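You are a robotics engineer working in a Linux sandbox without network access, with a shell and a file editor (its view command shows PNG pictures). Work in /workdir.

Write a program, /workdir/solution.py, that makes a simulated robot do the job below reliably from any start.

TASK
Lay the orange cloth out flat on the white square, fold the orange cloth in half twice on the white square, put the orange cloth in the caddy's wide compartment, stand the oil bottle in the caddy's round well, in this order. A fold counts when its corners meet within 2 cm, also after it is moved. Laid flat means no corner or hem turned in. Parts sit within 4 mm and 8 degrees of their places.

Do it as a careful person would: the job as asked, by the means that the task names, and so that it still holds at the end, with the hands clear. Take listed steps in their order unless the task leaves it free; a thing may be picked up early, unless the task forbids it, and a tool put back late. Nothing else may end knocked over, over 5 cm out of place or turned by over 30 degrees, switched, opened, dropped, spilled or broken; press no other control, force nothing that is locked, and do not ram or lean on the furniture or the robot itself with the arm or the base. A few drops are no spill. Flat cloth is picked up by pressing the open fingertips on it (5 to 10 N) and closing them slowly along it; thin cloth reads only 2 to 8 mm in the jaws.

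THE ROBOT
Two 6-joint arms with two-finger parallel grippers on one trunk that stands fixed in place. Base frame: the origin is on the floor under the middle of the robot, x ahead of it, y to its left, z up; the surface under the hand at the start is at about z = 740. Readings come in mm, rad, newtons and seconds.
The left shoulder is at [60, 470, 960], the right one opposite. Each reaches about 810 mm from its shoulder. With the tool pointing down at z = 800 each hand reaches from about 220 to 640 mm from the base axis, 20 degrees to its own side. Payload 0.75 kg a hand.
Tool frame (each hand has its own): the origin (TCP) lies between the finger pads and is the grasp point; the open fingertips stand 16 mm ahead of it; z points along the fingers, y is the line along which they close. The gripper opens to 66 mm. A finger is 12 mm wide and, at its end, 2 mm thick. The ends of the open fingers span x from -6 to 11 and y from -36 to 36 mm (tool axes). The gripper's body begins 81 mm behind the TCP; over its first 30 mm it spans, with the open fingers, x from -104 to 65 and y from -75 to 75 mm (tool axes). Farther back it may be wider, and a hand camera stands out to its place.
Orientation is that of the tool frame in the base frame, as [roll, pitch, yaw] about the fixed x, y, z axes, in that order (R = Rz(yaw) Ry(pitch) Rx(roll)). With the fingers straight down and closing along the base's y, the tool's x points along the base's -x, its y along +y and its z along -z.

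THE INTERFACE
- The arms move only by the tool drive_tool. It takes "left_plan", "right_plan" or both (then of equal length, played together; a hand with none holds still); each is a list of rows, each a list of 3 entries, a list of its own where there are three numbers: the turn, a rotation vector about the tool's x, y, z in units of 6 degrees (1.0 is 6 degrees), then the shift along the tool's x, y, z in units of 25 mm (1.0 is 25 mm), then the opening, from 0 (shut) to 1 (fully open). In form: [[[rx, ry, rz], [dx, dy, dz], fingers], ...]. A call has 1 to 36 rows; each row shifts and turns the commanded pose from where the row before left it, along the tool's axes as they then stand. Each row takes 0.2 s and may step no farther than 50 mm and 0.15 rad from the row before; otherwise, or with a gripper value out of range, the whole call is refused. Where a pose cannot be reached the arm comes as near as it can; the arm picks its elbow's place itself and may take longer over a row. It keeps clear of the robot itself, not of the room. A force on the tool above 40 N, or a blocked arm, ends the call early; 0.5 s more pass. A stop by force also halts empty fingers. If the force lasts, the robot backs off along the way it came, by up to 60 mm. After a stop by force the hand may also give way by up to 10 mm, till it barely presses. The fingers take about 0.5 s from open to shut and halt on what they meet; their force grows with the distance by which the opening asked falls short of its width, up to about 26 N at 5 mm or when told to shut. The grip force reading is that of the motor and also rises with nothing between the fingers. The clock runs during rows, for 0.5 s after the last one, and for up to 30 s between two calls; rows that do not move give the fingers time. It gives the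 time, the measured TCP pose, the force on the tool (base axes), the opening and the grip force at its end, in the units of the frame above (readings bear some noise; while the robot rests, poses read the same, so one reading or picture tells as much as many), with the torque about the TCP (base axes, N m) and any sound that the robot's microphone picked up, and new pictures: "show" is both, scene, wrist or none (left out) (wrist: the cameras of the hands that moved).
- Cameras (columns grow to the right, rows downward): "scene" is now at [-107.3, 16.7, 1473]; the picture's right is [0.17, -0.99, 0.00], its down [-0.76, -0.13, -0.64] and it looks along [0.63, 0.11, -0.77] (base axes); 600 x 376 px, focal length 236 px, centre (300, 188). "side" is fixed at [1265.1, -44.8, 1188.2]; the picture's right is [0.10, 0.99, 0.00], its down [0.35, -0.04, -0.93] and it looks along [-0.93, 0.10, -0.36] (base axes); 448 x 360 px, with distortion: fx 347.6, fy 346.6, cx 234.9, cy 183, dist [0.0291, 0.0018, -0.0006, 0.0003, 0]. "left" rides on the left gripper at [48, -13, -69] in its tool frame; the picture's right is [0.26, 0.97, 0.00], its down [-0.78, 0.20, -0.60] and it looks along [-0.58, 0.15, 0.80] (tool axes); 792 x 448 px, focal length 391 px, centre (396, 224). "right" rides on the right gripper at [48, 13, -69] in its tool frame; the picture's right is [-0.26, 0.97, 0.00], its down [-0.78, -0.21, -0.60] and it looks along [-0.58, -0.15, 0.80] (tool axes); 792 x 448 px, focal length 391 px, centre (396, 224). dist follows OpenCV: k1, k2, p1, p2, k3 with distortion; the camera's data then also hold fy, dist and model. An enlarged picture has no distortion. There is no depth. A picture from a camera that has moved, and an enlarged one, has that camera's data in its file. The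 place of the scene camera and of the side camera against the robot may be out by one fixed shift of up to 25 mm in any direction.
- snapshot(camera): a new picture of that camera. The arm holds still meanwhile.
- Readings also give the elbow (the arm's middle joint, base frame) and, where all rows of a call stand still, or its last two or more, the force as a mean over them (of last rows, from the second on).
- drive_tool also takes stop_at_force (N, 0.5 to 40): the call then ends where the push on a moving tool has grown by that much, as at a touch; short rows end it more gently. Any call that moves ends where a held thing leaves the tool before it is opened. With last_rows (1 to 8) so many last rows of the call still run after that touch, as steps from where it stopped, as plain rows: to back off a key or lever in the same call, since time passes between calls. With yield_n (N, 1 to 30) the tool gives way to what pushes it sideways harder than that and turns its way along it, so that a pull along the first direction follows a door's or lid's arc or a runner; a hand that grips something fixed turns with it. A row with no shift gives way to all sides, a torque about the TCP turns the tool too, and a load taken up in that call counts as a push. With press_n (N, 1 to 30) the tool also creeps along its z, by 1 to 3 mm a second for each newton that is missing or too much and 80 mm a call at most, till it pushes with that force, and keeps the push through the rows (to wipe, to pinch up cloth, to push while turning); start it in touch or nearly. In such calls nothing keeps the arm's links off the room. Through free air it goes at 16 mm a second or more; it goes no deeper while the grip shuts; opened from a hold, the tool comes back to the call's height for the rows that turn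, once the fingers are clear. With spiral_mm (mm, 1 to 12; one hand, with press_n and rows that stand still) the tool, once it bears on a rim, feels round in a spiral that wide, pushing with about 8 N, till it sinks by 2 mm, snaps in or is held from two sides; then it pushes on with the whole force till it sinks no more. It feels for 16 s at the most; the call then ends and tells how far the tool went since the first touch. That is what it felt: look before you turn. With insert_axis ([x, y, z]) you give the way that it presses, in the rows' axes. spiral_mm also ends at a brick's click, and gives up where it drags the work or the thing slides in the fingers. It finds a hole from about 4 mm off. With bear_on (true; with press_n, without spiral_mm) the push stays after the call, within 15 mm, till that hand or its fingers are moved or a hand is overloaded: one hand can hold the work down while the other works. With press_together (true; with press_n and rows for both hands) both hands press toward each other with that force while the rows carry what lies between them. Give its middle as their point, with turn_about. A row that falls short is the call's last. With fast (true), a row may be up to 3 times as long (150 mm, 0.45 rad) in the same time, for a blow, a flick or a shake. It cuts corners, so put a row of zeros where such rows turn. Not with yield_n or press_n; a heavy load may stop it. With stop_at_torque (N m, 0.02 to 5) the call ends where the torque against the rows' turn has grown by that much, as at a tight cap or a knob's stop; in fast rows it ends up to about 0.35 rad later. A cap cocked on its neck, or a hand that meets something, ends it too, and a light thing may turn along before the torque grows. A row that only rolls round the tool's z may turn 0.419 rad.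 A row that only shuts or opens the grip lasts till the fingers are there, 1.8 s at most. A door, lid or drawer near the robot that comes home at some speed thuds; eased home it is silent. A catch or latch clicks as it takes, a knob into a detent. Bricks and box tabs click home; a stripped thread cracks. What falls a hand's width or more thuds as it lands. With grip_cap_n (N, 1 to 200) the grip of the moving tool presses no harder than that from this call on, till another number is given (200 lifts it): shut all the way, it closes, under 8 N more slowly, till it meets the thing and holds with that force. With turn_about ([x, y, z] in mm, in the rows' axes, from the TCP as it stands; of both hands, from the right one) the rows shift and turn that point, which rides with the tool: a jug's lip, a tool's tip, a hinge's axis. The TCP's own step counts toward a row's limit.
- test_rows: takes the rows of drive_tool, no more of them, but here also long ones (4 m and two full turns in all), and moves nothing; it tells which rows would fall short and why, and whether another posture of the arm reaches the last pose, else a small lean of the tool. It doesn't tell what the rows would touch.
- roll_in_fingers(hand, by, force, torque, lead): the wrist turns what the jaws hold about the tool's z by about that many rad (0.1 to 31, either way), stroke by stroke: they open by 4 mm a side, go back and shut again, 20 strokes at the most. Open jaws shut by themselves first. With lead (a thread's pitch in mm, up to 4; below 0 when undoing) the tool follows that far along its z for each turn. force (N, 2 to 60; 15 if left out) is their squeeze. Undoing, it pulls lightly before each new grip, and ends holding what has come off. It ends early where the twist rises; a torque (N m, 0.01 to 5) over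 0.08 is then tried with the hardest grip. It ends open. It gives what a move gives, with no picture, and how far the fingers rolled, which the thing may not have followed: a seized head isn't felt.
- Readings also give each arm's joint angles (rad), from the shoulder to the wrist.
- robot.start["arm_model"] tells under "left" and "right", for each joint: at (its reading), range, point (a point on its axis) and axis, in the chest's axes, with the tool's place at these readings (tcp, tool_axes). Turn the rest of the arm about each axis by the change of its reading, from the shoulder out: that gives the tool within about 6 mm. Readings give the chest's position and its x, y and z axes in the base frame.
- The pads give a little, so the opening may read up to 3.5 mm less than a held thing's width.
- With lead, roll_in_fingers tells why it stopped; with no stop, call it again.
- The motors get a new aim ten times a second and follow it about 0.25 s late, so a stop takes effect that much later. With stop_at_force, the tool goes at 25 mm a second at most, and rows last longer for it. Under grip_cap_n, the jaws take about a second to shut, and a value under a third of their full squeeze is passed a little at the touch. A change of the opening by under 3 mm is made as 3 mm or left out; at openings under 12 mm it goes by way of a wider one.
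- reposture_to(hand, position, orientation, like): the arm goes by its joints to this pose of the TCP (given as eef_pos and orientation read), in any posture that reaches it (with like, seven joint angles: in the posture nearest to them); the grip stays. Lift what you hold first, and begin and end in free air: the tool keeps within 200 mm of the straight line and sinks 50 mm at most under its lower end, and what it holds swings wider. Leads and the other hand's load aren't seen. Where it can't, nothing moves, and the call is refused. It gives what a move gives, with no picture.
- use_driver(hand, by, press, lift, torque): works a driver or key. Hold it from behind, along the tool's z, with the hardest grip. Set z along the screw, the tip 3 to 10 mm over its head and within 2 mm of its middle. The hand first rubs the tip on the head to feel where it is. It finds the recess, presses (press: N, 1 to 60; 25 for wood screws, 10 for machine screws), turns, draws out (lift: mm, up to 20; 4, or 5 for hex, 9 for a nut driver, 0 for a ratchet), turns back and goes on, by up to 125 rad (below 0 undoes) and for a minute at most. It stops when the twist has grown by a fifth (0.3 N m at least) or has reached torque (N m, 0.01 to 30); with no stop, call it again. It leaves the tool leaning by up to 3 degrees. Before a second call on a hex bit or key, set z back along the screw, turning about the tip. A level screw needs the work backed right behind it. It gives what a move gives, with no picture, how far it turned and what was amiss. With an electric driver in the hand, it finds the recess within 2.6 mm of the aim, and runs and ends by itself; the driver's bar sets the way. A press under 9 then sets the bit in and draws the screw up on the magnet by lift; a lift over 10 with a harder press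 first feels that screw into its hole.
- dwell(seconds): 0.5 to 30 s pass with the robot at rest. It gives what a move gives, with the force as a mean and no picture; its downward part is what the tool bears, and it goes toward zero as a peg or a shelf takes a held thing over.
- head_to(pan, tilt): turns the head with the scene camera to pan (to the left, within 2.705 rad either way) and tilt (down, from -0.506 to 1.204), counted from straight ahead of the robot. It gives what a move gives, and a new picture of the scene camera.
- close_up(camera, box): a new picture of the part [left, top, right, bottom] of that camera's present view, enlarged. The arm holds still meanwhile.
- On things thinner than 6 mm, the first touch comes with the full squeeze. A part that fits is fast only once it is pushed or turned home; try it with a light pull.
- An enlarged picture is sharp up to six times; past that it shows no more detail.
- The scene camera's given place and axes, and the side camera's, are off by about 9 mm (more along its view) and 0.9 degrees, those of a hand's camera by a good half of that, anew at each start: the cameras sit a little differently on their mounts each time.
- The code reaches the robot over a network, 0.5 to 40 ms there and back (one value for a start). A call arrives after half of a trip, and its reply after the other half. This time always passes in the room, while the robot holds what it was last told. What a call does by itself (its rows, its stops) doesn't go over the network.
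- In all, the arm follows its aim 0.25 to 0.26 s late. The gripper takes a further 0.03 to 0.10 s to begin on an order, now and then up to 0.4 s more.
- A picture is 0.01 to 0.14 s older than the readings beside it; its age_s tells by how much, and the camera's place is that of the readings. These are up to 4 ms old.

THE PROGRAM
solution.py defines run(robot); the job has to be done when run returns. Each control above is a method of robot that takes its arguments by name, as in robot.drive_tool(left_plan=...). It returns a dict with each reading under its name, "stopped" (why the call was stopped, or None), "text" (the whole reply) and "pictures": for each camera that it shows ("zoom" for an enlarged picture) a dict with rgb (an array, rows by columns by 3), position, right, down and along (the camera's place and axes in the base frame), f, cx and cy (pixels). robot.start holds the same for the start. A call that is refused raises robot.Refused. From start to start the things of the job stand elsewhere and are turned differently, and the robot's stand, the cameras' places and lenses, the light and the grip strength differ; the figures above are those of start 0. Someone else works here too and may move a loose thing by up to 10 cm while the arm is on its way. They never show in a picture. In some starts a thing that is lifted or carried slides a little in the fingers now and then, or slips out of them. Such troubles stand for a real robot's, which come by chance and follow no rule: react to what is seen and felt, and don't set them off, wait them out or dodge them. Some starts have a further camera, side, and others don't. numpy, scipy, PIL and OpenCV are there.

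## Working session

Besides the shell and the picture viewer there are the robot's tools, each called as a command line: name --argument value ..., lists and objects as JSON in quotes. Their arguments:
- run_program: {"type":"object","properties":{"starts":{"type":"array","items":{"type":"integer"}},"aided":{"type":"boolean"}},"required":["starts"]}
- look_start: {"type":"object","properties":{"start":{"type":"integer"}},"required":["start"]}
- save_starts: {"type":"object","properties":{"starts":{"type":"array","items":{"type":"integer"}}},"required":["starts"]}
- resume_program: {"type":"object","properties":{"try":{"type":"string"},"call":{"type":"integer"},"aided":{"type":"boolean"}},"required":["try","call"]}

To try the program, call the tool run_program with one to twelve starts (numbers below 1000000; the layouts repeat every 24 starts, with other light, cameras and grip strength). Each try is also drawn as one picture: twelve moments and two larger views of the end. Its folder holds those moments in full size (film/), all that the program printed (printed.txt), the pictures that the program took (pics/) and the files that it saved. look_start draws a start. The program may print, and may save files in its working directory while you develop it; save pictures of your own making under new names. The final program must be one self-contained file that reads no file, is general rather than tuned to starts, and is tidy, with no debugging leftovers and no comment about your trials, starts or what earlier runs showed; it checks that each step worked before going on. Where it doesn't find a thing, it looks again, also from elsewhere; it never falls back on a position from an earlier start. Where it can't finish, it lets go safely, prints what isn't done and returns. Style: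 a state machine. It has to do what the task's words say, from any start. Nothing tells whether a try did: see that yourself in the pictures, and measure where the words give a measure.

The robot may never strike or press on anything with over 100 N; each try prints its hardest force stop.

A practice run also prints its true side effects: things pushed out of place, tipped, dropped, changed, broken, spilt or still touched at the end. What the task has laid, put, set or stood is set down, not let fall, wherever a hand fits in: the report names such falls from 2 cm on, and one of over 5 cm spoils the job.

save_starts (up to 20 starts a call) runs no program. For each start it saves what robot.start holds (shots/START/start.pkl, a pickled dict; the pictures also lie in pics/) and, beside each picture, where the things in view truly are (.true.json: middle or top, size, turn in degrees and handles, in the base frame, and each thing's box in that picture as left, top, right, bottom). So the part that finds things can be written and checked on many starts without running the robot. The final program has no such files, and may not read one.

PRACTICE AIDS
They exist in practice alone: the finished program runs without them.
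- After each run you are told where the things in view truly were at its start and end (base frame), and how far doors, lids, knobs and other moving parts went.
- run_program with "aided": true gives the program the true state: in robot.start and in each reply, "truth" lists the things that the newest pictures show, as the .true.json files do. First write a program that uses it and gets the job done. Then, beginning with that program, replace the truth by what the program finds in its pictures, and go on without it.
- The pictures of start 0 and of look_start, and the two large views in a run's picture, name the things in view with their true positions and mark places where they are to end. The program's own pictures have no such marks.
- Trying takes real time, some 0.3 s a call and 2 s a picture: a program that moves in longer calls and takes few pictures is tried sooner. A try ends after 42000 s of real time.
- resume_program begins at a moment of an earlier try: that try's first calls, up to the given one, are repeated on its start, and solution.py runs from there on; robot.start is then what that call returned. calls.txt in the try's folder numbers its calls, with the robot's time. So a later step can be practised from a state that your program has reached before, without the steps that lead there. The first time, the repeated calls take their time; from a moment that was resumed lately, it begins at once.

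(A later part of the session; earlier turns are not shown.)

```bash
cd /workdir; cat src/base.py
```

```text
"""Lay a cloth flat, fold it twice, put it in a caddy and stand a bottle in the caddy's well.

Lengths are in mm and angles in rad, in the base frame. A pose is (tip, axes): the point between
the fingertips and the tool's axes as columns.
"""
import copy
import re

import cv2
import numpy as np
from scipy import ndimage, optimize
from scipy.spatial.transform import Rotation

HANDS = ("left", "right")
SIDE = {"left": 1.0, "right": -1.0}
SHOULDER = {hand: np.array([60.0, 470.0 * SIDE[hand], 960.0]) for hand in HANDS}
UPPER_ARM, FOREARM, WRIST_TO_TIP, TCP_TO_TIP = 305.9, 300.0, 216.0, 16.0
WRIST_REACH = 586.0
LOWEST_ELBOW = (302.0, 47.0)
FULL_OPEN = 66.0
FINGER_CORNERS = np.array([[8.3, -33.8, 0.0], [8.3, 33.8, 0.0]])
STAND_FRONT, STAND_TOP = 208.0, 833.0
UP = np.array([0.0, 0.0, 1.0])

TABLE = 740.0
TABLE_FRONT, TABLE_RIGHT = 300.0, 550.0  # from the middle of the white square
SQUARE = 380.0
CLOTH = 300.0


# ---------------------------------------------------------------- geometry

def norm(v):
    return float(np.linalg.norm(v))


def unit(v):
    return np.asarray(v, float) / (norm(v) + 1e-12)


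def heading(angle):
    return np.array([np.cos(angle), np.sin(angle)])


def bearing(v):
    return float(np.arctan2(v[1], v[0]))


def wrapped(angle, period=2 * np.pi):
    return (angle + period / 2) % period - period / 2


def cross2(a, b):
    return a[..., 0] * b[..., 1] - a[..., 1] * b[..., 0]


def turned(points, angle):
    c, s = np.cos(angle), np.sin(angle)
    return np.asarray(points, float) @ np.array([[c, s], [-s, c]])


def raised(points, z):
    points = np.asarray(points, float)[..., :2]
    return np.concatenate([points, np.full_like(points[..., :1], z)], -1)


def rectangle(middle, size, yaw=0.0):
    return middle[:2] + turned(np.array([[-0.5, -0.5], [0.5, -0.5], [0.5, 0.5], [-0.5, 0.5]]) * size, yaw)


def spin(vector):
    return cv2.Rodrigues(np.asarray(vector, float))[0]


def attitude(yaw=0.0, tilt=0.0):
    """Tool axes with the fingers down, leaning by tilt toward the heading yaw; the jaws close level."""
    return spin(UP * yaw) @ spin([0.0, -tilt, 0.0]) @ np.diag([-1.0, 1.0, -1.0])


# ---------------------------------------------------------------- the arms

def radial(hand, point):
    return bearing(np.asarray(point)[:2] - SHOULDER[hand][:2])


def extension(hand, tip, axes):
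    """How far the arm is stretched; low poses count for more, since the elbow stays above the shoulder."""
    wrist = tip - WRIST_TO_TIP * axes[:, 2] - SHOULDER[hand]
    from_elbow = np.hypot(max(norm(wrist[:2]) - LOWEST_ELBOW[0], 0.0), min(wrist[2] - LOWEST_ELBOW[1], 0.0))
    return max(norm(wrist), WRIST_REACH + from_elbow - (FOREARM - 8.0))


def joint_lines(hand, tip, axes):
    """A point on each joint's axis, and the axis, with the elbow up."""
    shoulder, wrist = SHOULDER[hand], tip - WRIST_TO_TIP * axes[:, 2]
    along, length = unit(wrist - shoulder), norm(wrist - shoulder)
    across = unit(np.cross(UP, along))
    foot = (UPPER_ARM ** 2 - FOREARM ** 2 + length ** 2) / (2 * length)
    elbow = shoulder + foot * along + np.sqrt(max(UPPER_ARM ** 2 - foot ** 2, 0.0)) * np.cross(along, across)
    forearm = unit(wrist - elbow)
    return ([shoulder, shoulder, elbow, wrist, wrist, wrist],
            [UP, across, across, forearm, unit(np.cross(forearm, axes[:, 2])), axes[:, 2]])


def wrist_bend(hand, tip, axes):
    """How far the tool is bent down from the forearm's line; at zero the wrist locks."""
    _, lines = joint_lines(hand, tip, axes)
    return float(np.arctan2(np.cross(lines[3], axes[:, 2]) @ lines[1], lines[3] @ axes[:, 2]))


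def displaced(lines, offsets, tip, axes):
    """The pose after each joint has turned by its offset."""
    for point, axis, angle in list(zip(*lines, offsets))[::-1]:
        turn = spin(axis * angle)
        tip, axes = point + turn @ (tip - point), turn @ axes
    return tip, axes


def within_reach(hand, tip, axes):
    """The axes, leant away from the shoulder or toward it just as far as the arm needs."""
    across = raised(heading(radial(hand, tip) + np.pi / 2), 0.0)
    for _ in range(180):
        if extension(hand, tip, axes) <= WRIST_REACH:
            break
        axes = spin(-0.01 * across) @ axes
    for _ in range(90):
        back = spin(0.01 * across) @ axes
        if wrist_bend(hand, tip, axes) >= 0.3 or extension(hand, tip, back) > WRIST_REACH:
            break
        axes = back
    return axes


def level_attitude(hand, tip, yaw, most_tilt=0.8):
    """The most upright (yaw, tilt) with level jaws, as near to yaw as the arm reaches; or None."""
    outward = radial(hand, tip)
    wanted = wrapped(yaw - outward, np.pi)
    for share in np.linspace(1.0, 0.0, 11):
        swing = wanted * share
        for tilt in np.arange(0.0, most_tilt + 0.01, 0.02):
            if extension(hand, tip, attitude(outward + swing, tilt)) <= WRIST_REACH - 3:
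                if abs(np.sin(swing)) * np.sin(tilt) < 0.3:
                    return outward + swing, tilt
                break
    return None


class Arms:
    """Drives both hands to true poses, allowing for the offsets of the joints."""

    def __init__(self, robot):
        self.robot = robot
        self.last = robot.start
        self.offsets = {hand: np.zeros(6) for hand in HANDS}
        self.sent = {hand: self.reading(hand) for hand in HANDS}
        self.opening = {hand: self.width(hand) if self.width(hand) > 12 else 0.0 for hand in HANDS}

    def reading(self, hand):
        axes = Rotation.from_euler("xyz", self.last[hand + "_orientation"]).as_matrix()
        return np.array(self.last[hand + "_eef_pos"]) + TCP_TO_TIP * axes[:, 2], axes

    def corrected(self, hand, pose, sign=1.0):
        return displaced(joint_lines(hand, *pose), sign * self.offsets[hand], *pose)

    def pose(self, hand):
        return self.corrected(hand, self.reading(hand))

    def aim(self, hand):
        return self.corrected(hand, self.sent[hand])

    def force(self, hand):
        return np.array(self.last.get(hand + "_mean force", self.last[hand + "_contact_force"]))

    def width(self, hand):
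        return self.last[hand + "_grip_width"]

    def rows(self, hand, track, stride=1.0):
        rows = []
        tip, axes = self.sent[hand]
        for true_tip, true_axes, opening in track:
            new_tip, new_axes = self.corrected(hand, (true_tip, true_axes), -1.0)
            shift = axes.T @ (new_tip - TCP_TO_TIP * new_axes[:, 2] - tip + TCP_TO_TIP * axes[:, 2])
            turn = Rotation.from_matrix(axes.T @ new_axes).as_rotvec()
            shift = shift * min(1.0, 49.5 * stride / (norm(shift) + 1e-9)) * (norm(shift) > 0.02)
            turn = turn * min(1.0, 0.148 * stride / (norm(turn) + 1e-9)) * (norm(turn) > 1e-4)
            rows.append([(np.degrees(turn) / 6).tolist(), (shift / 25).tolist(),
                         float(np.clip(opening / FULL_OPEN, 0, 1))])
            new_axes = axes @ spin(turn)
            tip, axes = tip + axes @ shift + TCP_TO_TIP * (new_axes[:, 2] - axes[:, 2]), new_axes
        return rows, (tip, axes)

    def play(self, tracks, **options):
        """Plays a (tip, axes, opening) for each row and hand. False if a force or the arm's reach cut it short."""
        stride = 3.0 if options.get("fast") else 1.0
        first = 0
        while first < len(next(iter(tracks.values()))):
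            plans = {hand: self.rows(hand, track[first:first + 36], stride) for hand, track in tracks.items()}
            self.last = self.robot.drive_tool(**{hand + "_plan": plans[hand][0] for hand in plans}, **options)
            cut = bool(self.last["stopped"]) or "out of reach" in self.last["text"]
            for hand, (rows, end) in plans.items():
                self.sent[hand] = self.reading(hand) if cut else end
                self.opening[hand] = rows[-1][2] * FULL_OPEN
            # Thin cloth that settles in the jaws reads like a slip; whether it is gone is checked by the caller.
            slip = re.search(r"row (\d+).*left the tool", self.last["stopped"] or "")
            if cut and not slip:
                return False
            first += int(slip.group(1)) if slip else 36
        return True

    def move(self, paths, speed=220.0, **options):
        """Moves hands together through equally many waypoints (tip, axes, opening); None keeps a value."""
        now = {hand: (*self.aim(hand), self.opening[hand]) for hand in paths}
        tracks = {hand: [] for hand in paths}
        turn_step = 0.4 if options.get("fast") else 0.135
        for points in zip(*paths.values()):
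            goals, turns, count = {}, {}, 1.0
            for hand, point in zip(paths, points):
                tip, axes, opening = (old if new is None else new
                                      for old, new in zip(now[hand], (*point, None, None)))
                goals[hand] = (tip, within_reach(hand, tip, axes), opening)
                turns[hand] = Rotation.from_matrix(now[hand][1].T @ goals[hand][1]).as_rotvec()
                count = max(count, norm(tip - now[hand][0]) / (0.2 * speed), norm(turns[hand]) / turn_step)
            for share in np.linspace(0, 1, int(np.ceil(count - 1e-6)) + 1)[1:]:
                for hand in paths:
                    tip = now[hand][0] + share * (goals[hand][0] - now[hand][0])
                    axes = within_reach(hand, tip, now[hand][1] @ spin(share * turns[hand]))
                    opening = goals[hand][2]
                    if opening > 12:
                        opening = max(12.0, now[hand][2] + share * (opening - now[hand][2]))
                    tracks[hand].append((tip, axes, opening))
            now = goals
        return self.play(tracks, **options)

    def rest(self, hands, rows=1, **options):
        return self.play({hand: [(*self.aim(hand), self.opening[hand])] * rows for hand in hands}, **options)
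```

```bash
cd /workdir; cat src/vision.py src/cloth.py
```

```text
# ---------------------------------------------------------------- pictures

class View:
    """A picture with the place and axes of its camera."""

    def __init__(self, picture):
        self.rgb = np.asarray(picture["rgb"], np.float32)
        self.position = np.array(picture["position"], float)
        u, _, vt = np.linalg.svd(np.column_stack([picture[k] for k in ("right", "down", "along")]))
        self.axes = u @ vt
        self.f = float(picture["f"])
        self.centre = np.array([picture["cx"], picture["cy"]], float) - 0.5
        self.size = np.array(self.rgb.shape[1::-1])

    def placed(self, position, axes):
        other = copy.copy(self)
        other.position, other.axes = position, axes
        return other

    def project(self, points):
        local = (np.asarray(points, float) - self.position) @ self.axes
        return self.centre + self.f * local[..., :2] / np.maximum(local[..., 2:], 1.0)

    def rays(self, pixels):
        flat = (np.asarray(pixels, float) - self.centre) / self.f
        return np.concatenate([flat, np.ones_like(flat[..., :1])], -1) @ self.axes.T

    def on_plane(self, pixels, z):
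        rays = self.rays(pixels)
        return self.position[:2] + rays[..., :2] * (z - self.position[2]) / np.minimum(rays[..., 2:], -1e-3)

    def inside(self, pixels, margin=0):
        return np.all((pixels >= margin) & (pixels <= self.size - 1 - margin), -1)

    def clear_of_stand(self, pixels):
        return self.on_plane(pixels, STAND_TOP)[..., 0] > STAND_FRONT

    def region(self, corners):
        """The pixels that a flat convex outline covers."""
        corners = np.asarray(corners, float)
        rim = np.concatenate([np.linspace(a, b, 20) for a, b in zip(corners, np.roll(corners, -1, 0))])
        rim = rim[(rim - self.position) @ self.axes[:, 2] > 20]
        mask = np.zeros(self.rgb.shape[:2], np.uint8)
        if len(rim) > 2:
            cv2.fillConvexPoly(mask, cv2.convexHull(np.round(self.project(rim)).astype(np.int32)), 1)
        return mask > 0


def sample(image, pixels):
    pixels = np.asarray(pixels, float)
    return ndimage.map_coordinates(image, [pixels[..., 1], pixels[..., 0]], order=1, mode="nearest")


def warmth(rgb):
    return (rgb[..., 0] - rgb[..., 2]) / (rgb[..., 0] + rgb[..., 2] + 6.0)


def square_rim(view, middle, slack=90.0, z=TABLE):
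    """Pixels on the border between the white square and the wood."""
    rgb = cv2.GaussianBlur(view.rgb, (0, 0), 1.0)
    warm, blue = warmth(rgb), rgb[..., 2]
    core = view.region(raised(rectangle(middle, SQUARE - 120), z))
    if core.sum() < 200:
        return np.zeros((0, 2))
    level = np.percentile(blue[core], 85)
    white = np.median(warm[core & (blue > 0.8 * level)])
    around = view.region(raised(rectangle(middle, SQUARE + 250), z)) & (warm > white + 0.05) & (blue > 0.3 * level)
    if around.sum() < 200:
        return np.zeros((0, 2))
    wood = np.median(warm[around])
    pale = (warm < (white + wood) / 2) & (blue > 0.45 * level)
    labels, count = ndimage.label(cv2.morphologyEx(pale.astype(np.uint8), cv2.MORPH_OPEN, np.ones((5, 5))))
    mask = labels == 1 + np.argmax(np.bincount(labels[core], minlength=count + 2)[1:])
    outlines, _ = cv2.findContours(mask.astype(np.uint8), cv2.RETR_EXTERNAL, cv2.CHAIN_APPROX_NONE)
    if not outlines:
        return np.zeros((0, 2))
    pixels = max(outlines, key=len)[::4, 0].astype(float)
    near_rim = np.abs(np.abs(view.on_plane(pixels, z) - middle[:2]).max(1) - SQUARE / 2) < slack
    pixels = pixels[view.inside(pixels, 8) & near_rim & view.clear_of_stand(pixels)]
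    soft = cv2.GaussianBlur(mask.astype(np.float32), (0, 0), 3.0)
    outward = -np.stack([sample(np.gradient(soft, axis=a), pixels) for a in (1, 0)], -1)
    outward /= np.linalg.norm(outward, axis=1, keepdims=True) + 1e-9
    steps = np.linspace(-4, 4, 33)
    profile = sample(blue, pixels[:, None] + steps[:, None] * outward[:, None])
    share = (profile - profile[:, -1:]) / np.maximum(profile[:, :1] - profile[:, -1:], 1.0)
    edge = pixels + outward * (np.clip(share, 0, 1).mean(1, keepdims=True) - 0.5) * 8.25
    beyond = sample(warm, pixels + 6 * outward)
    good = (np.abs(beyond - wood) < 0.6 * (wood - white)) & (profile[:, -1] > 0.3 * profile[:, 0])
    return edge[good & (profile[:, -1] < 0.92 * profile[:, 0])]


def rim_misfit(view, pixels, middle, yaw, z=TABLE):
    """How many pixels each rim point lies off the nearest side of the square."""
    local = turned(view.on_plane(pixels, z) - middle[:2], -yaw)
    side = np.argmax(np.stack([-local[:, 1], local[:, 0], local[:, 1], -local[:, 0]]), 0)
    corners = raised(rectangle(middle, SQUARE, yaw), z) - view.position
    normals = np.cross(corners, np.roll(corners, -1, 0))
    normals /= np.linalg.norm((normals @ view.axes)[:, :2], axis=1, keepdims=True)
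    return view.f * np.sum(view.rays(pixels) * normals[side], 1)


def rough_square(view):
    """The middle of the square from its far and side edges (the robot may hide the near one), or None."""
    step = 5.0
    grid = np.stack(np.meshgrid(np.arange(150, 950, step), np.arange(-500, 500, step), indexing="ij"), -1)
    pixels = view.project(raised(grid, TABLE))
    blue = np.log(sample(view.rgb[..., 2], pixels) + 10)
    half, contrasts = SQUARE / 2 / step, []
    for size, outward in (((4, 56), (1, 0)), ((56, 4), (0, 1)), ((56, 4), (0, -1))):
        band = ndimage.uniform_filter(blue, size, mode="nearest")
        inner, outer = (ndimage.shift(band, -np.multiply(outward, half + d), order=0, mode="nearest") for d in (-3, 3))
        contrasts.append(np.minimum(inner - outer, 0.8))
    score = np.min(contrasts, 0) + 0.2 * np.mean(contrasts, 0)
    best = np.unravel_index(np.argmax(score), score.shape)
    return grid[best] if np.min(contrasts, 0)[best] > 0.06 else None


def finger_corners(views):
    """The pixels of the open fingertips' top corners, from what stays dark in all of a hand's pictures."""
    grey = np.max([view.rgb.mean(2) for view in views], 0)
    rows, columns = np.indices(grey.shape)
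    corners = []
    for expected in views[0].project(FINGER_CORNERS):
        window = np.hypot(columns - expected[0], rows - expected[1]) < 85
        dark = window & (grey < 0.45 * np.percentile(grey[window], 80))
        labels, count = ndimage.label(cv2.morphologyEx(dark.astype(np.uint8), cv2.MORPH_OPEN, np.ones((3, 3))))
        if not count:
            return None
        pixels = np.argwhere(labels == 1 + np.argmax(np.bincount(labels.ravel())[1:]))[:, ::-1]
        height = pixels @ unit((0.5 * np.sign(views[0].centre[0] - expected[0]), -1))
        corners.append(pixels[height > height.max() - 1.5].mean(0))
        if norm(corners[-1] - expected) > 75:
            return None
    return np.array(corners)


def robust_fit(misfit, spread, start=None, scales=(20.0, 3.0, 0.7)):
    """Least squares that shrugs off stray points; spread is how far each unknown is expected to stray."""
    x = np.zeros(len(spread)) if start is None else start
    for scale in scales:
        def residuals(x):
            off = misfit(x)
            return np.concatenate([np.sign(off) * scale * np.sqrt(np.log1p((off / scale) ** 2)), x / spread])
        x = optimize.least_squares(residuals, x, x_scale=spread, method="lm", max_nfev=25 * len(x), ftol=1e-4).x
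    return x


class Eyes:
    """Takes pictures and gives them the true places of their cameras."""

    CAMERA_SPREAD = np.array([12.0, 12.0, 16.0, 0.015, 0.015, 0.015])
    ARM_SPREAD = np.array([0.02, 0.008, 0.008, 0.06, 0.03, 0.05, 5.0, 5.0, 5.0, 0.01, 0.01, 0.01])

    def __init__(self, robot, arms):
        self.robot, self.arms = robot, arms
        self.whole = None
        self.mount = {hand: np.zeros(6) for hand in HANDS}

    def turn_head(self, pan, tilt):
        self.arms.last = self.robot.head_to(pan=pan, tilt=tilt)
        self.whole = View(self.arms.last["pictures"]["scene"])

    def scene(self, points):
        """A close-up of the scene camera that takes in these points."""
        pixels = self.whole.project(points)
        low = np.clip(np.floor(pixels.min(0)), 0, self.whole.size - 20)
        high = np.clip(np.ceil(pixels.max(0)), low + 20, self.whole.size)
        reply = self.robot.close_up(camera="scene", box=[int(v) for v in (*low, *high)])
        return View(reply["pictures"]["zoom"]).placed(self.whole.position, self.whole.axes)

    def raw_wrist(self, hand):
        """The hand's picture of the last call, with the camera's place in the tool frame and the read pose."""
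        view = View(self.arms.last["pictures"][hand])
        tip, axes = self.arms.reading(hand)
        local = view.placed(axes.T @ (view.position - tip), axes.T @ view.axes)
        return local, (tip, axes), joint_lines(hand, tip, axes)

    @staticmethod
    def mounted(local, mount):
        return local.placed(local.position + mount[:3], spin(mount[3:]) @ local.axes)

    def true_wrist(self, shot, errors):
        local, pose, lines = shot
        local = self.mounted(local, errors[6:])
        tip, axes = displaced(lines, errors[:6], *pose)
        return local.placed(tip + axes @ local.position, axes @ local.axes)

    def wrist(self, hand):
        return self.true_wrist(self.raw_wrist(hand), np.concatenate([self.arms.offsets[hand], self.mount[hand]]))

    def calibrate(self, middle, scene, shots):
        """Fits the square's place, the joints' offsets and the cameras' mounts to the square's rim.

        Gives the square's middle and yaw, or None if the pictures don't agree.
        """
        fingers = {hand: finger_corners([shot[0] for shot in shots[hand]]) for hand in HANDS}
        spread = np.concatenate([[100.0, 100.0, 0.1], self.CAMERA_SPREAD, self.ARM_SPREAD, self.ARM_SPREAD])

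        def unpack(x):
            errors = dict(zip(HANDS, (x[9:21], x[21:33])))
            views = [scene.placed(scene.position + x[3:6], spin(x[6:9]) @ scene.axes)]
            views += [self.true_wrist(shot, errors[hand]) for hand in HANDS for shot in shots[hand]]
            return middle + x[:2], x[2], errors, views

        def misfit(x):
            centre, yaw, errors, views = unpack(x)
            parts = [rim_misfit(view, rim, centre, yaw) * (2.0 if view is views[0] else 0.4)
                     for view, rim in zip(views, rims)]
            for hand in HANDS:
                if fingers[hand] is not None:
                    seen = self.mounted(shots[hand][0][0], errors[hand][6:]).project(FINGER_CORNERS)
                    parts.append(np.repeat((seen - fingers[hand]).ravel() * 0.15, 16))
            return np.concatenate(parts)

        x = np.zeros(len(spread))
        for slack, scales in ((90.0, (20.0, 3.0)), (25.0, (3.0, 0.7))):
            centre, _, _, views = unpack(x)
            rims = [square_rim(view, centre, slack) for view in views]
            x = robust_fit(misfit, spread, x, scales)
        centre, yaw, errors, views = unpack(x)
        fits = [len(rim) > 40 and np.median(np.abs(rim_misfit(view, rim, centre, yaw))) < 2.0
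                for view, rim in zip(views, rims)]
        good = [sum(fits[1:1 + len(shots["left"])]), sum(fits[1 + len(shots["left"]):])]
        if not fits[0] or min(good) < 3:
            return None
        self.whole = self.whole.placed(views[0].position, views[0].axes)
        for hand in HANDS:
            self.arms.offsets[hand], self.mount[hand] = errors[hand][:6], errors[hand][6:]
        return centre, yaw


# ---------------------------------------------------------------- the cloth's outline

class Outline:
    """The cloth's silhouette on the table, counter-clockwise in steps of 2 mm, with its tips."""

    STEP = 2.0

    def __init__(self, points):
        if np.sum(cross2(points, np.roll(points, -1, 0))) < 0:
            points = points[::-1]
        closed = np.vstack([points, points[:1]])
        run = np.concatenate([[0], np.cumsum(np.linalg.norm(np.diff(closed, axis=0), axis=1))])
        marks = np.arange(0, run[-1], self.STEP)
        self.points = np.column_stack([np.interp(marks, run, closed[:, k]) for k in (0, 1)])
        self.contour = self.points.astype(np.float32)
        moments = cv2.moments(self.contour)
        self.area = moments["m00"]
        self.middle = np.array([moments["m10"], moments["m01"]]) / max(self.area, 1.0)
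        self.tips = self.find_tips()

    def depth(self, point):
        """How far inside the outline a point lies."""
        return cv2.pointPolygonTest(self.contour, (float(point[0]), float(point[1])), True)

    def edge_from(self, index, way):
        """A point on the edge that leaves this place, the edge's direction and how far it runs straight."""
        ahead = self.points[(index + way * np.arange(min(170, len(self.points) // 2))) % len(self.points)]
        run = 10
        while run < len(ahead) - 1:
            chord = unit(ahead[run + 1] - ahead[2])
            if np.abs(cross2(ahead[2:run + 1] - ahead[2], chord)).max() > 2.5 + 0.02 * run:
                break
            run += 1
        part = ahead[3:int(np.clip(0.7 * run, 10, 25))]
        direction = np.linalg.svd(part - part.mean(0))[2][0]
        return part.mean(0), direction * np.sign(direction @ (part[-1] - part[0])), run * self.STEP

    def find_tips(self):
        if len(self.points) < 60:
            return []
        before, after = self.points - np.roll(self.points, 8, 0), np.roll(self.points, -8, 0) - self.points
        bend = np.arctan2(cross2(before, after), np.sum(before * after, 1))
        bend = ndimage.gaussian_filter1d(bend, 1.0, mode="wrap")
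        tips = []
        for index in np.flatnonzero((bend == ndimage.maximum_filter1d(bend, 13, mode="wrap")) & (bend > 0.4)):
            (p, a, run_a), (q, b, run_b) = self.edge_from(index, 1), self.edge_from(index, -1)
            angle = np.arctan2(cross2(a, b), a @ b) % (2 * np.pi)
            place = self.points[index]
            if 0.3 < angle < 2.6:
                meeting = p + a * cross2(q - p, b) / cross2(a, b)
                place = place + (meeting - place) * min(1.0, 4.0 / (norm(meeting - place) + 1e-9))
                tips.append(Tip(place, turned(a, angle / 2), angle, (run_a, run_b), norm(meeting - self.points[index])))
        return tips

    def farthest(self, scores):
        """The tip at the point with the highest score, or a blunt stand-in for one."""
        place = self.points[np.argmax(scores)]
        near = [tip for tip in self.tips if norm(tip.place - place) < 14]
        return max(near, key=lambda tip: tip.cornerness) if near else Tip(place, unit(self.middle - place), 2.4, (0, 0), 10.0)

    def four_tips(self):
        """The tips in the corners of the enclosing rectangle, counter-clockwise."""
        corners = cv2.boxPoints(cv2.minAreaRect(self.contour))
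        yaw = bearing(corners[1] - corners[0])
        return [self.farthest(self.points @ heading(yaw + (k + 0.5) * np.pi / 2)) for k in range(4)]

    def box(self):
        """The corners of the rectangle that fits the outline's four sides, counter-clockwise."""
        corners = cv2.boxPoints(cv2.minAreaRect(self.contour)).astype(float)
        yaw = wrapped(bearing(corners[1] - corners[0]), np.pi / 2)
        local = turned(self.points, -yaw)
        low, high = local.min(0), local.max(0)
        for axis in (0, 1):
            low[axis] = np.median(local[local[:, axis] < low[axis] + 10, axis])
            high[axis] = np.median(local[local[:, axis] > high[axis] - 10, axis])
        return rectangle(turned((low + high) / 2, yaw), high - low, yaw)


class Tip:
    """A convex bend of the outline."""

    def __init__(self, place, inward, angle, runs, bluntness):
        self.place, self.inward, self.angle, self.runs = place, inward, angle, runs
        # Where a fold crosses a hem the outline is obtuse, so a sharper tip is likely one of the cloth's corners.
        self.cornerness = float(np.interp(np.degrees(angle), [20, 45, 80, 96, 110], [0.5, 0.75, 1.0, 1.0, 0.05])
                                * np.interp(min(runs), [20, 45], [0.6, 1.0])
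                                * np.interp(bluntness * np.sin(angle / 2), [3, 10], [1.0, 0.5]))


def orange_outline(view, square, z=TABLE + 1.5, left_limit=SQUARE / 2 + 28):
    """The largest orange patch on the table to the right of the caddy, or None."""
    rgb = cv2.GaussianBlur(view.rgb, (0, 0), 0.7)
    pixels = np.stack(np.indices(rgb.shape[:2])[::-1], -1)
    offset = view.on_plane(pixels, z) - square
    table = (offset[..., 0] > -TABLE_FRONT - 12) & (offset[..., 0] < 380) & (offset[..., 1] > -TABLE_RIGHT - 5) & (offset[..., 1] < left_limit)
    logs = np.log(rgb + 6)
    red, yellow, light = logs[..., 0] - logs[..., 1], logs[..., 0] - logs[..., 2], logs[..., 0]
    from_square = np.abs(offset).max(-1) - SQUARE / 2
    bare = table & (from_square > 10) & view.clear_of_stand(pixels)
    if bare.sum() < 500:
        return None
    bare &= np.abs(yellow - np.percentile(yellow[bare], 35)) < 0.12
    red, yellow, light = (value - np.median(value[bare]) for value in (red, yellow, light))
    orange = np.maximum(red / 0.075, yellow / 0.26)
    core = table & (orange > 1.3) & (light > -0.3)
    if core.sum() < 100:
        return None
    shadow = np.interp(-light, [0.15, 0.5, 1.0], [0.0, 1.8, 4.0])
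    level = np.median(orange[core])
    mask = table & (orange > np.where(from_square < -2, 0.12 * level - 0.3 + 0.5 * shadow, min(1.0, 0.38 * level) + shadow))
    mask = cv2.morphologyEx(mask.astype(np.uint8), cv2.MORPH_CLOSE, np.ones((3, 3)))
    labels, count = ndimage.label(cv2.morphologyEx(mask, cv2.MORPH_OPEN, np.ones((2, 2)), anchor=(0, 0)))
    if not count:
        return None
    patch = labels == 1 + np.argmax(np.bincount(labels[core], minlength=count + 1)[1:])
    patch = (ndimage.binary_dilation(patch, iterations=2) & (mask > 0)).astype(np.uint8)
    patch = cv2.morphologyEx(patch, cv2.MORPH_CLOSE, cv2.getStructuringElement(cv2.MORPH_ELLIPSE, (13, 13)))
    contour = max(cv2.findContours(patch, cv2.RETR_EXTERNAL, cv2.CHAIN_APPROX_NONE)[0], key=len)
    points = view.on_plane(ndimage.gaussian_filter1d(contour[:, 0].astype(float), 1.0, axis=0, mode="wrap"), z)
    if len(points) < 60:
        return None
    outline = Outline(points)
    return outline if outline.area > 0.08 * CLOTH ** 2 else None
```

```bash
cd /workdir; cat src/job.py
```

```text
# ---------------------------------------------------------------- handling cloth

class Pinch:
    """Where a hand is to pinch: the outer finger's spot, the way from it to the inner finger, and the opening."""

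    def __init__(self, hand, outer, inward, opening=44.0, floor=TABLE):
        self.hand, self.opening, self.floor = hand, opening, floor
        self.middle = outer + unit(inward) * opening / 2
        self.shift, self.roll, self.press = 1.0, 0.0, 5.0
        outward = heading(radial(hand, self.middle))
        utmost = self.middle + outward * (12.0 + max(0.0, outward @ unit(inward)) * opening / 2)
        self.stance = level_attitude(hand, raised(utmost, floor), bearing(inward) + np.pi / 2)
        if self.middle[0] < 245.0 + 0.1 * abs(self.middle[1] - SHOULDER[hand][1]) - 30:
            self.stance = None
        if self.stance:
            self.yaw, self.tilt = self.stance
            self.axes = attitude(self.yaw, self.tilt)
            self.line = self.axes[:2, 1] * np.sign(self.axes[:2, 1] @ inward)
            self.askew = float(np.arccos(np.clip(self.line @ unit(inward), -1, 1)))

    @classmethod
    def at_tip(cls, hand, tip, inset=5.0, opening=44.0):
        """Across a tip, along its middle line."""
        return cls(hand, tip.place + inset * tip.inward, tip.inward, opening)

    def touch(self):
        """The tool's tip when the fingers touch down."""
        pad = min(9.0, 2.5 + 20 * self.tilt)
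        return raised(self.middle - pad * self.axes[:2, 0], self.floor + 0.5 + 9.0 * np.sin(self.tilt))

    def hold(self):
        """The spot where the cloth leaves the shut jaws."""
        return self.middle + self.line * self.opening / 2


class Handler:
    """The hands' moves with the cloth."""

    def __init__(self, arms):
        self.arms = arms

    def touch_down(self, spots, press):
        """From just above, brings each tip to its spot and aims so much deeper. Gives the aims."""
        arms = self.arms
        aims = {}
        for hand, spot in spots.items():
            lag = np.clip(arms.aim(hand)[0] - arms.pose(hand)[0], -12, 12)
            aims[hand] = spot + lag - press[hand] * arms.aim(hand)[1][2, 2] ** 2 * UP
        arms.move({hand: [(aims[hand],)] for hand in aims}, speed=45)
        return aims

    def pinch(self, pinches, rows=6):
        """Presses the open fingertips on the cloth and shuts them. True if every hand then holds some."""
        arms = self.arms
        touch = {p.hand: p.touch() for p in pinches}
        axes = {p.hand: spin(p.roll * np.cross(UP, raised(p.line, 0))) @ p.axes for p in pinches}
        arms.move({p.hand: [(touch[p.hand] + 100 * UP, axes[p.hand], p.opening), (touch[p.hand] + 12 * UP,)] for p in pinches})
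        down = self.touch_down(touch, {p.hand: p.press for p in pinches})
        self.note('down', touch, True)
        arms.play({p.hand: [(down[p.hand] + raised(p.line, 0) * p.shift * (p.opening - width) / 2, axes[p.hand], width)
                            for width in (*np.linspace(p.opening, 13.0, rows + 1)[1:], 0.0, 0.0)] for p in pinches})
        self.note('shut', touch, True)
        return self.holding(touch)

    def holding(self, hands):
        return all(self.arms.width(hand) > 0.25 for hand in hands)

    def release(self, hands, opening=34.0):
        arms = self.arms
        arms.move({hand: [(None, None, opening), (None,), (arms.aim(hand)[0] + 50 * UP,)] for hand in hands}, speed=120)

    @staticmethod
    def trail(length, travel, slack=20.0):
        """(distance, height) of a hand that lays hanging cloth down: level at first, so that its end trails."""
        return [(0.0, length + slack), (travel - length + 15 + slack, length - 25 - slack), (travel - 25, 18.0), (travel, 6.0)]

    def lay_kite(self, start, end):
        """Hangs the cloth from the right hand and draws it out on the table."""
        tip, _ = self.arms.aim("right")
        path = [(tip + 100 * UP,), (raised((tip[:2] + start) / 2, TABLE + 380), attitude())]
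        self.arms.move({"right": path + [(raised(start, TABLE + 445), attitude())]})
        self.arms.move({"right": [(raised(start + gone * unit(end - start), TABLE + height), attitude())
                                  for gone, height in self.trail(392.0, norm(end - start), 32.0)]}, speed=200)

    def spread(self, start, span, length):
        """Lifts the cloth by both hands and stretches it along y, over start."""
        arms = self.arms
        tips = {hand: arms.pose(hand)[0][:2] for hand in HANDS}
        middle, line = (tips["left"] + tips["right"]) / 2, tips["left"] - tips["right"]
        slack = max(min(norm(line), span) - 25.0, min(norm(line), 200.0))
        paths = {}
        for hand in HANDS:
            yaw = wrapped(bearing(arms.aim(hand)[1][:2, 1]) - np.pi / 2)
            paths[hand] = [(raised(middle + SIDE[hand] * slack / 2 * unit(line), TABLE + 50),)]
            for share, width in ((0.33, slack), (0.66, slack), (1.0, slack), (1.0, span)):
                across = heading(bearing(line) + share * wrapped(np.pi / 2 - bearing(line)))
                place = middle + share * (start - middle) + SIDE[hand] * width / 2 * across
                paths[hand].append((raised(place, TABLE + 50 + min(1.0, 1.3 * share) * (length - 15)),
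                                    attitude((1 - share) * yaw)))
        arms.move(paths)

    def lay_sheet(self, start, end, span, length):
        way = unit(end - start)
        self.arms.move({hand: [(raised(start + gone * way + [0, SIDE[hand] * span / 2], TABLE + height), attitude())
                               for gone, height in self.trail(length, norm(end - start))]
                        for hand in HANDS}, speed=200)


# ---------------------------------------------------------------- the job

class Job:
    def __init__(self, robot):
        self.robot = robot
        self.arms = Arms(robot)
        self.eyes = Eyes(robot, self.arms)
        self.handler = Handler(self.arms)
        self.square, self.square_yaw = None, 0.0
        self.cloth = None
        self.just_held = []
        self.random = np.random.default_rng(0)

    # ------------------------------------------------------------ moving about and looking

    def park(self, hands=HANDS, wide=True):
        """Lifts the hands and takes them to the sides, out of the scene camera's way."""
        paths = {}
        for hand in hands:
            tip, axes = self.arms.aim(hand)
            place = np.array([340.0, 470.0 * SIDE[hand], 1010.0])
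            if not wide:
                place = np.array([np.clip(tip[0], 330.0, 520.0), self.square[1] + 235.0 * SIDE[hand], 900.0])
                place[1] = SIDE[hand] * max(SIDE[hand] * place[1], 190.0)
            if norm(tip - place) > 30:
                paths[hand] = [(raised(tip, max(tip[2], 860.0)), axes), (place, attitude(), 44.0)]
        if paths:
            self.arms.move(paths, speed=240)

    def calibrate(self):
        self.park()
        self.eyes.turn_head(0.0, 0.85)
        middle = rough_square(self.eyes.scene(raised(rectangle(np.array([520.0, 20.0]), (680, 800)), TABLE)))
        if middle is None:
            return False
        scene = self.eyes.scene(raised(rectangle(middle, SQUARE + 130), TABLE))
        shots = {hand: [] for hand in HANDS}
        for around, distance, height in ((1.6, 370, 260), (2.4, 270, 330), (1.4, 250, 280), (1.8, 220, 180)):
            paths = {}
            for hand in HANDS:
                tip = raised(middle + distance * heading(SIDE[hand] * around), TABLE + height)
                tip[0] = np.clip(tip[0], 290.0, 560.0)
                toward = middle - tip[:2]
                paths[hand] = [(tip, attitude(bearing(toward), np.arctan2(norm(toward), height) - 0.42), FULL_OPEN)]
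            self.arms.move(paths, speed=240)
            self.arms.rest(HANDS, show="wrist")
            for hand in HANDS:
                shots[hand].append(self.eyes.raw_wrist(hand))
        result = self.eyes.calibrate(middle, scene, shots)
        if result:
            self.square, self.square_yaw = result
        return bool(result)

    def see_cloth(self):
        zone = rectangle(self.square + [0, -170], (680, 820))
        outline = orange_outline(self.eyes.scene(raised(zone, TABLE)), self.square)
        if outline is not None:
            low, high = outline.points.min(0), outline.points.max(0)
            zone = rectangle((low + high) / 2, np.maximum(high - low + 70, (200, 460)))
            self.view = self.eyes.scene(raised(zone, TABLE))
            outline = orange_outline(self.view, self.square) or outline
        self.cloth = outline
        return outline

    def on_table(self, pinch):
        offset = pinch.middle - self.square
        return bool(pinch.stance) and offset[0] > 18 - TABLE_FRONT and offset[1] > 18 - TABLE_RIGHT

    def lay_lane(self, away):
        """Where the middle between the hands starts and ends when they lay the open cloth down."""
        x, y = self.square
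        if away:
            end = np.clip(x + 150, 630.0, 715.0)
            return np.array([max(end - 400, 260.0, x - TABLE_FRONT + 20), y]), np.array([end, y])
        end = max(np.clip(x - 150, 270.0, 335.0), x - TABLE_FRONT + 45)
        return np.array([min(end + 400, 690.0), y]), np.array([end, y])

    # ------------------------------------------------------------ states that lay the cloth flat

    def survey(self):
        cloth = self.see_cloth()
        if cloth.area > 0.7 * CLOTH ** 2:
            return self.take_hem
        return self.take_tip

    def take_tip(self):
        """The right hand takes the likeliest corner and draws the cloth out by it."""
        self.park()
        cloth = self.see_cloth()
        choices = [((0.15 + tip.cornerness) * norm(tip.place - cloth.middle) * self.random.uniform(0.8, 1.0),
                    Pinch.at_tip("right", tip)) for tip in cloth.tips]
        choices.append((0.0, Pinch("right", cloth.middle, heading(np.pi / 2))))
        choices = [(value * (1 - 0.6 * pinch.tilt), pinch) for value, pinch in choices if self.on_table(pinch)]
        if not self.handler.pinch([max(choices, key=lambda choice: choice[0])[1]]):
            self.handler.release(["right"])
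            return self.take_tip
        start = np.array([max(335.0, self.square[0] - 225), min(self.square[1] + 160, 175.0)])
        self.handler.lay_kite(start, start + 540 * heading(-1.36))
        return self.take_tail

    def take_tail(self):
        """The left hand takes the hem near the far end; stretched between the hands, the cloth hangs as a triangle."""
        cloth = self.see_cloth()
        anchor = self.arms.pose("right")[0][:2]
        reaches = np.linalg.norm(cloth.points - anchor, axis=1)
        choices = []
        if self.handler.holding(["right"]) and reaches.max() > 335 and reaches.min() < 60:
            for way in (1, -1):
                before, spot, after = cloth.points[(np.argmax(reaches) + way * 42 + np.array([-8, 0, 8])) % len(reaches)]
                inward = turned(unit(after - before), np.pi / 2)
                pinch = Pinch("left", spot + 3 * inward, inward)
                if self.on_table(pinch):
                    choices.append((cloth.depth(spot + 45 * inward) - 30 * pinch.tilt + self.random.uniform(0, 15), pinch))
        if not choices:
            self.handler.release(["right"])
            return self.take_tip
        pinch = max(choices, key=lambda choice: choice[0])[1]
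        if not self.handler.pinch([pinch]):
            self.handler.release(["left"])
            self.park(["left"], wide=False)
            return self.take_tail
        span = norm(pinch.hold() - anchor)
        start = np.array([max(280.0, self.square[0] - 270), min(self.square[1] + 130, 175.0) - span / 2])
        self.handler.spread(start, span, 245.0)
        self.handler.lay_sheet(start, start + [340, 0], span, 240.0)
        self.handler.release(["left"])
        return self.take_apex

    def take_apex(self):
        """The triangle's apex is a neighbour of the held corner; by these two the cloth hangs open."""
        self.park(["left"], wide=False)
        cloth = self.see_cloth()
        anchor = self.arms.pose("right")[0][:2]
        apex = cloth.farthest(cloth.points @ heading(np.pi + 0.25))
        pinch = Pinch.at_tip("left", apex)
        if not (self.handler.holding(["right"]) and self.on_table(pinch) and 215 < norm(apex.place - anchor) < 320):
            self.handler.release(["right"])
            return self.take_tip
        if not self.handler.pinch([pinch]):
            self.handler.release(["left"])
            return self.take_apex
        return self.lay_open(norm(pinch.hold() - anchor), self.square[0] < 480)

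    def hem_choices(self):
        tips = self.cloth.four_tips()
        choices = []
        for pair in zip(tips, tips[1:] + tips[:1]):
            left, right = sorted(pair, key=lambda tip: -tip.place[1])
            line = left.place - right.place
            pinches = [Pinch.at_tip("left", left), Pinch.at_tip("right", right)]
            if all(map(self.on_table, pinches)) and 210 < norm(line) < 340 and unit(line)[1] > 0.3:
                again = sum(norm(tip.place - spot) < 70 for tip in pair for spot in self.just_held)
                value = sum(tip.cornerness for tip in pair) - 0.5 * again - 0.5 * sum(p.tilt for p in pinches)
                choices.append((value + unit(line)[1] + self.random.uniform(0, 0.3), left, right, pinches))
        return sorted(choices, key=lambda choice: -choice[0])

    def take_hem(self):
        """Both hands take two corners of the roughly spread cloth and lay it anew."""
        choices = self.hem_choices()
        if not choices:
            return self.take_tip
        _, left, right, pinches = choices[0]
        if not self.handler.pinch(pinches):
            self.handler.release(HANDS)
            self.park(wide=False)
            return self.survey
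        away = cross2(left.place - right.place, self.cloth.middle - right.place) > 0
        return self.lay_open(norm(pinches[0].hold() - pinches[1].hold()), away)

    def lay_open(self, span, away):
        start, end = self.lay_lane(away)
        self.handler.spread(start, span, 280.0)
        self.handler.lay_sheet(start, end, span, 275.0)
        self.just_held = [self.arms.pose(hand)[0][:2] for hand in HANDS]
        self.handler.release(HANDS)
        self.park(wide=False)
        return self.survey
```

```bash
cd /workdir; cat src/exp_common.py src/e3.py src/r5.py
```

```text
import time, pickle, builtins
_LOG = open('log.txt', 'w')
def print(*a):
    builtins.print(*a, file=_LOG, flush=True)
T0 = time.time()
np.set_printoptions(precision=1, suppress=True, linewidth=200)
def log(A, tag):
    s = f"{tag:10s} t={A.last['time_s']:.1f} real={time.time()-T0:.0f}"
    for h in HANDS:
        s += f" | {h[0]} aim{A.aim[h][0]} got{A.read(h)[0]} F{A.force(h)} w{A.width(h)}"
    print(s)
def truth(r, name='orange cloth'):
    for t in r.get('truth') or []:
        if t['name'] == name: return t
def proj(c, P):
    d = np.asarray(P, float) - c['position']
    return np.stack([c['cx'] + c['f'] * (d @ c['right']) / (d @ c['along']), c['cy'] + c['f'] * (d @ c['down']) / (d @ c['along'])], -1)
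def zoom(robot, name, cam, P, r):
    uv = proj(cam, P); k = cam['f'] * r / ((np.asarray(P) - cam['position']) @ cam['along'])
    H, W = cam['rgb'].shape[:2]
    rep = robot.close_up(camera=name, box=[int(max(0, uv[0] - k)), int(max(0, uv[1] - k)), int(min(W, uv[0] + k)), int(min(H, uv[1] + k))])
    t = truth(rep)
    if t: print('   cloth', t.get('own_corners'), t.get('lies_open'), t.get('top_z'), {k: v for k, v in t.items() if k not in ('own_corners','lies_open','top_z','name','corners')})
    return rep

class Dev(Job):
    n = 0; pics = False
    def note(self, tag, touch=None, pic=False):
        A = self.arms
        s = f"{tag:8s} t={A.last['time_s']:.1f} real={time.time()-T0:.0f}"
        for h in (touch or HANDS):
            s += f" | {h[0]} at{A.pose(h)[0]} lag{A.pose(h)[0]-A.aim(h)[0]} F{A.force(h)} w{A.width(h)}" + (f" off{A.pose(h)[0]-touch[h]}" if isinstance(touch, dict) else '')
        print(s)
        if pic and self.pics:
            self.n += 1
            for h in (touch or HANDS):
                im = self.robot.r.snapshot(camera=h)['pictures'][h]['rgb']
                cv2.imwrite(f'w{self.n:02d}_{tag}_{h[0]}.jpg', im[..., ::-1])
    tag = ''
    def __init__(self, robot):
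        super().__init__(robot); self.handler.note = self.note
    def see_cloth(self):
        o = super().see_cloth(); self.t = truth(self.robot.seen)
        self.keep(self.tag, self.view, o, self.t)
        return o
    def keep(self, tag, v, o, t):
        self.n += 1
        print('LOOK', tag, 'area %.2f' % (o.area / 9e4) if o else None, t and np.array(t['own_corners']).astype(int).tolist(), t and t['lies_open'], t and {k: x for k, x in t.items() if k not in ('own_corners','lies_open','name','corners','centre','box')})
        pickle.dump(dict(rgb=v.rgb.astype(np.uint8), position=v.position, right=v.axes[:, 0], down=v.axes[:, 1], along=v.axes[:, 2], f=v.f, cx=v.centre[0] + .5, cy=v.centre[1] + .5, square=self.square, truth=t, hands={h: (*self.arms.pose(h), self.arms.width(h)) for h in HANDS}, dS=getattr(self, 'dS', 0)), open(f'v{self.n:02d}_{tag}.pkl', 'wb'))
        im = np.ascontiguousarray(v.rgb.astype(np.uint8)[..., ::-1])
        if o:
            cv2.polylines(im, [v.project(raised(o.points, 741.5)).round().astype(np.int32)], True, (255, 0, 0), 1)
            for p in o.tips:
                u = v.project(raised(p.place, 741.5)).astype(int); cv2.putText(im, '%d/%.1f' % (np.degrees(p.angle), p.cornerness), tuple(u), 0, .4, (0, 90, 0), 1)
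        if t:
            for k, c in enumerate(t['own_corners']):
                cv2.circle(im, tuple(v.project(np.array(c) + np.r_[self.dS, 0]).astype(int)), 3, (0, 0, 255), -1)
        cv2.imwrite(f'a{self.n:02d}_{tag}.jpg', im)
    def snap(self, tag, P, r=230):
        v = self.eyes.scene(np.array([P + np.array(d) * r for d in ((1,1,0),(-1,1,0),(1,-1,0),(-1,-1,0))]))
        self.t = truth(self.robot.seen); self.keep(tag, v, None, self.t)

class Spy:
    def __init__(self, robot):
        self.r = robot; self.start = robot.start; self.Refused = robot.Refused; self.seen = robot.start
    def __getattr__(self, name):
        def call(**k):
            r = getattr(self.r, name)(**k)
            if name == 'close_up' or r.get('pictures'): self.seen = r
            if r.get('stopped') or 'short' in r['text']: print('  STOP', name, r.get('stopped'), [l for l in r['text'].split('\n') if 'short' in l])
            for l in r['text'].split('\n'):
                if 'sound' in l or 'hear' in l or 'microphone' in l: print('  SOUND', l)
            return r
        return call

def begin(robot):
    J = Dev(Spy(robot)); A = J.arms
    print('cal', J.calibrate()); S = J.square
    J.dS = S - np.array(truth(robot.start, 'white square')['top'][:2]); print('dS', J.dS, J.square_yaw)
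    print('STATE', dict(square=S.tolist(), yaw=float(J.square_yaw), dS=J.dS.tolist(), offsets={h: A.offsets[h].round(5).tolist() for h in HANDS}, mount={h: J.eyes.mount[h].round(5).tolist() for h in HANDS}, pos=J.eyes.whole.position.tolist(), axes=J.eyes.whole.axes.tolist()))
    J.var = int(round(robot.start['left_eef_pos'][0] * 10)); J.rng = np.random.default_rng(J.var)
    return J

def TC(J): return np.array(J.t['own_corners']) + np.r_[J.dS, 0]
def step(J, state):
    J.tag = state.__name__; print('##', J.tag, J.arms.last['time_s']); return state()
import json
def trial(J, left, right):
    A, H, g = J.arms, J.handler, J.rng; C0 = TC(J); tips = dict(left=left, right=right)
    t = unit(left.place - right.place); n = turned(t, np.pi / 2); n *= np.sign(n @ (J.cloth.middle - left.place))
    rows = int(g.choice([3, 10])); stretch = float(g.choice([-10, 4, 18])); un = int(g.choice(2)); P = {}; R = {}
    for h in HANDS:
        along = -SIDE[h] * t; c = tips[h].place
        r = R[h] = dict(h=h, rows=rows, stretch=stretch, un=un, geo=str(g.choice(['tip', 'hem', 'norm'])), op=float(g.choice([30, 44, 58])), inset=float(g.choice([-5, 7])), shift=float(g.choice([1, 0, -1])), roll=float(g.choice([-3, 0, 3])), press=float(g.choice([3, 9])))
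        u, side = dict(tip=(unit(along + n), 0 * n), hem=(along, 9 * n), norm=(n, 10 * along))[r['geo']]
        p = P[h] = Pinch(h, c + r['inset'] * u + side, u, r['op'])
        if not p.stance: return False
        p.shift, p.roll, p.press = r['shift'], np.radians(r['roll']), r['press']; r.update(tilt=p.tilt, askew=p.askew, k=int(np.argmin(np.linalg.norm(C0[:, :2] - c, axis=1))), x=c[0])
    def note(tag, touch, pic):
        for h in HANDS:
            R[h][tag + '_w'] = A.width(h); R[h][tag + '_F'] = A.force(h)[2]; d = A.pose(h)[0] - touch[h]
            R[h][tag + '_off'] = [d[:2] @ P[h].line, d[2]]; y = A.pose(h)[1][:, 1]; R[h][tag + '_roll'] = -np.degrees(y[2]) * np.sign(y[:2] @ P[h].line)
        if tag == 'down' and g.random() < .3: J.pics = True; J.note(tag, touch, True); J.pics = False
    H.note = note; H.pinch(list(P.values()), rows); H.note = J.note
    at = {h: A.pose(h)[0][:2] for h in HANDS}
    A.move({h: [(raised(at[h] - SIDE[h] * 8 * t + 8 * n, TABLE + 55),)] for h in HANDS})
    C = np.array(truth(J.robot.snapshot(camera='scene'))['own_corners'])
    for h in HANDS: R[h].update(lift_w=A.width(h), lift_z=C[R[h]['k'], 2] - TABLE)
    goal = {h: P[h].hold() + SIDE[h] * stretch / 2 * t - 6 * n for h in HANDS}
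    A.move({h: [(raised(goal[h], TABLE + 45),)] for h in HANDS})
    C = np.array(truth(J.robot.snapshot(camera='scene'))['own_corners']); span = norm(A.pose('left')[0] - A.pose('right')[0]) - norm(P['left'].hold() - P['right'].hold())
    for h in HANDS: R[h].update(str_w=A.width(h), str_z=C[R[h]['k'], 2] - TABLE, span=span)
    A.move({h: [(raised(goal[h] - 6 * n, TABLE + 10 + 9 * np.sin(P[h].tilt)),)] for h in HANDS})
    if un:
        down = H.touch_down({h: raised(A.pose(h)[0], P[h].touch()[2]) for h in HANDS}, dict(left=4, right=4))
        A.play({h: [(down[h] - raised(P[h].line, 0) * w / 2, A.aim(h)[1], w) for w in np.linspace(12, min(66, P[h].opening + 8), 5)] + [(down[h] - raised(P[h].line, 0) * P[h].opening / 2 + 30 * UP, A.aim(h)[1], min(66, P[h].opening + 8))] for h in HANDS})
    else: H.release(HANDS)
    J.park(wide=False); J.tag = 'trial'; o = J.see_cloth(); C = TC(J)
    for h in HANDS:
        k = R[h]['k']; d = [norm(C[k] - C[(k + j) % 4]) for j in (1, 2, 3)]; d0 = [norm(C0[k] - C0[(k + j) % 4]) for j in (1, 2, 3)]
        R[h].update(end_z=C[k, 2] - TABLE, diag=d[1], diag0=d0[1], n=J.n)
        print('TRIAL', json.dumps({k: (np.round(v, 2).tolist() if not isinstance(v, str) else v) for k, v in R[h].items()}))
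    return True

def run(robot):
    J = begin(robot); A = J.arms; state = J.take_tip; J.tag = 'start'
    while A.last['time_s'] < 235:
        if state == J.take_hem:
            C = TC(J); ok = lambda t: np.linalg.norm(C - raised(t.place, 741), axis=1).min() < 12
            ch = [c for c in J.hem_choices() if ok(c[1]) and ok(c[2]) and norm(c[1].place - c[2].place) > 283]
            if ch and trial(J, *ch[J.rng.integers(len(ch))][1:3]): continue
        state = step(J, state)
    J.handler.release(HANDS)
```

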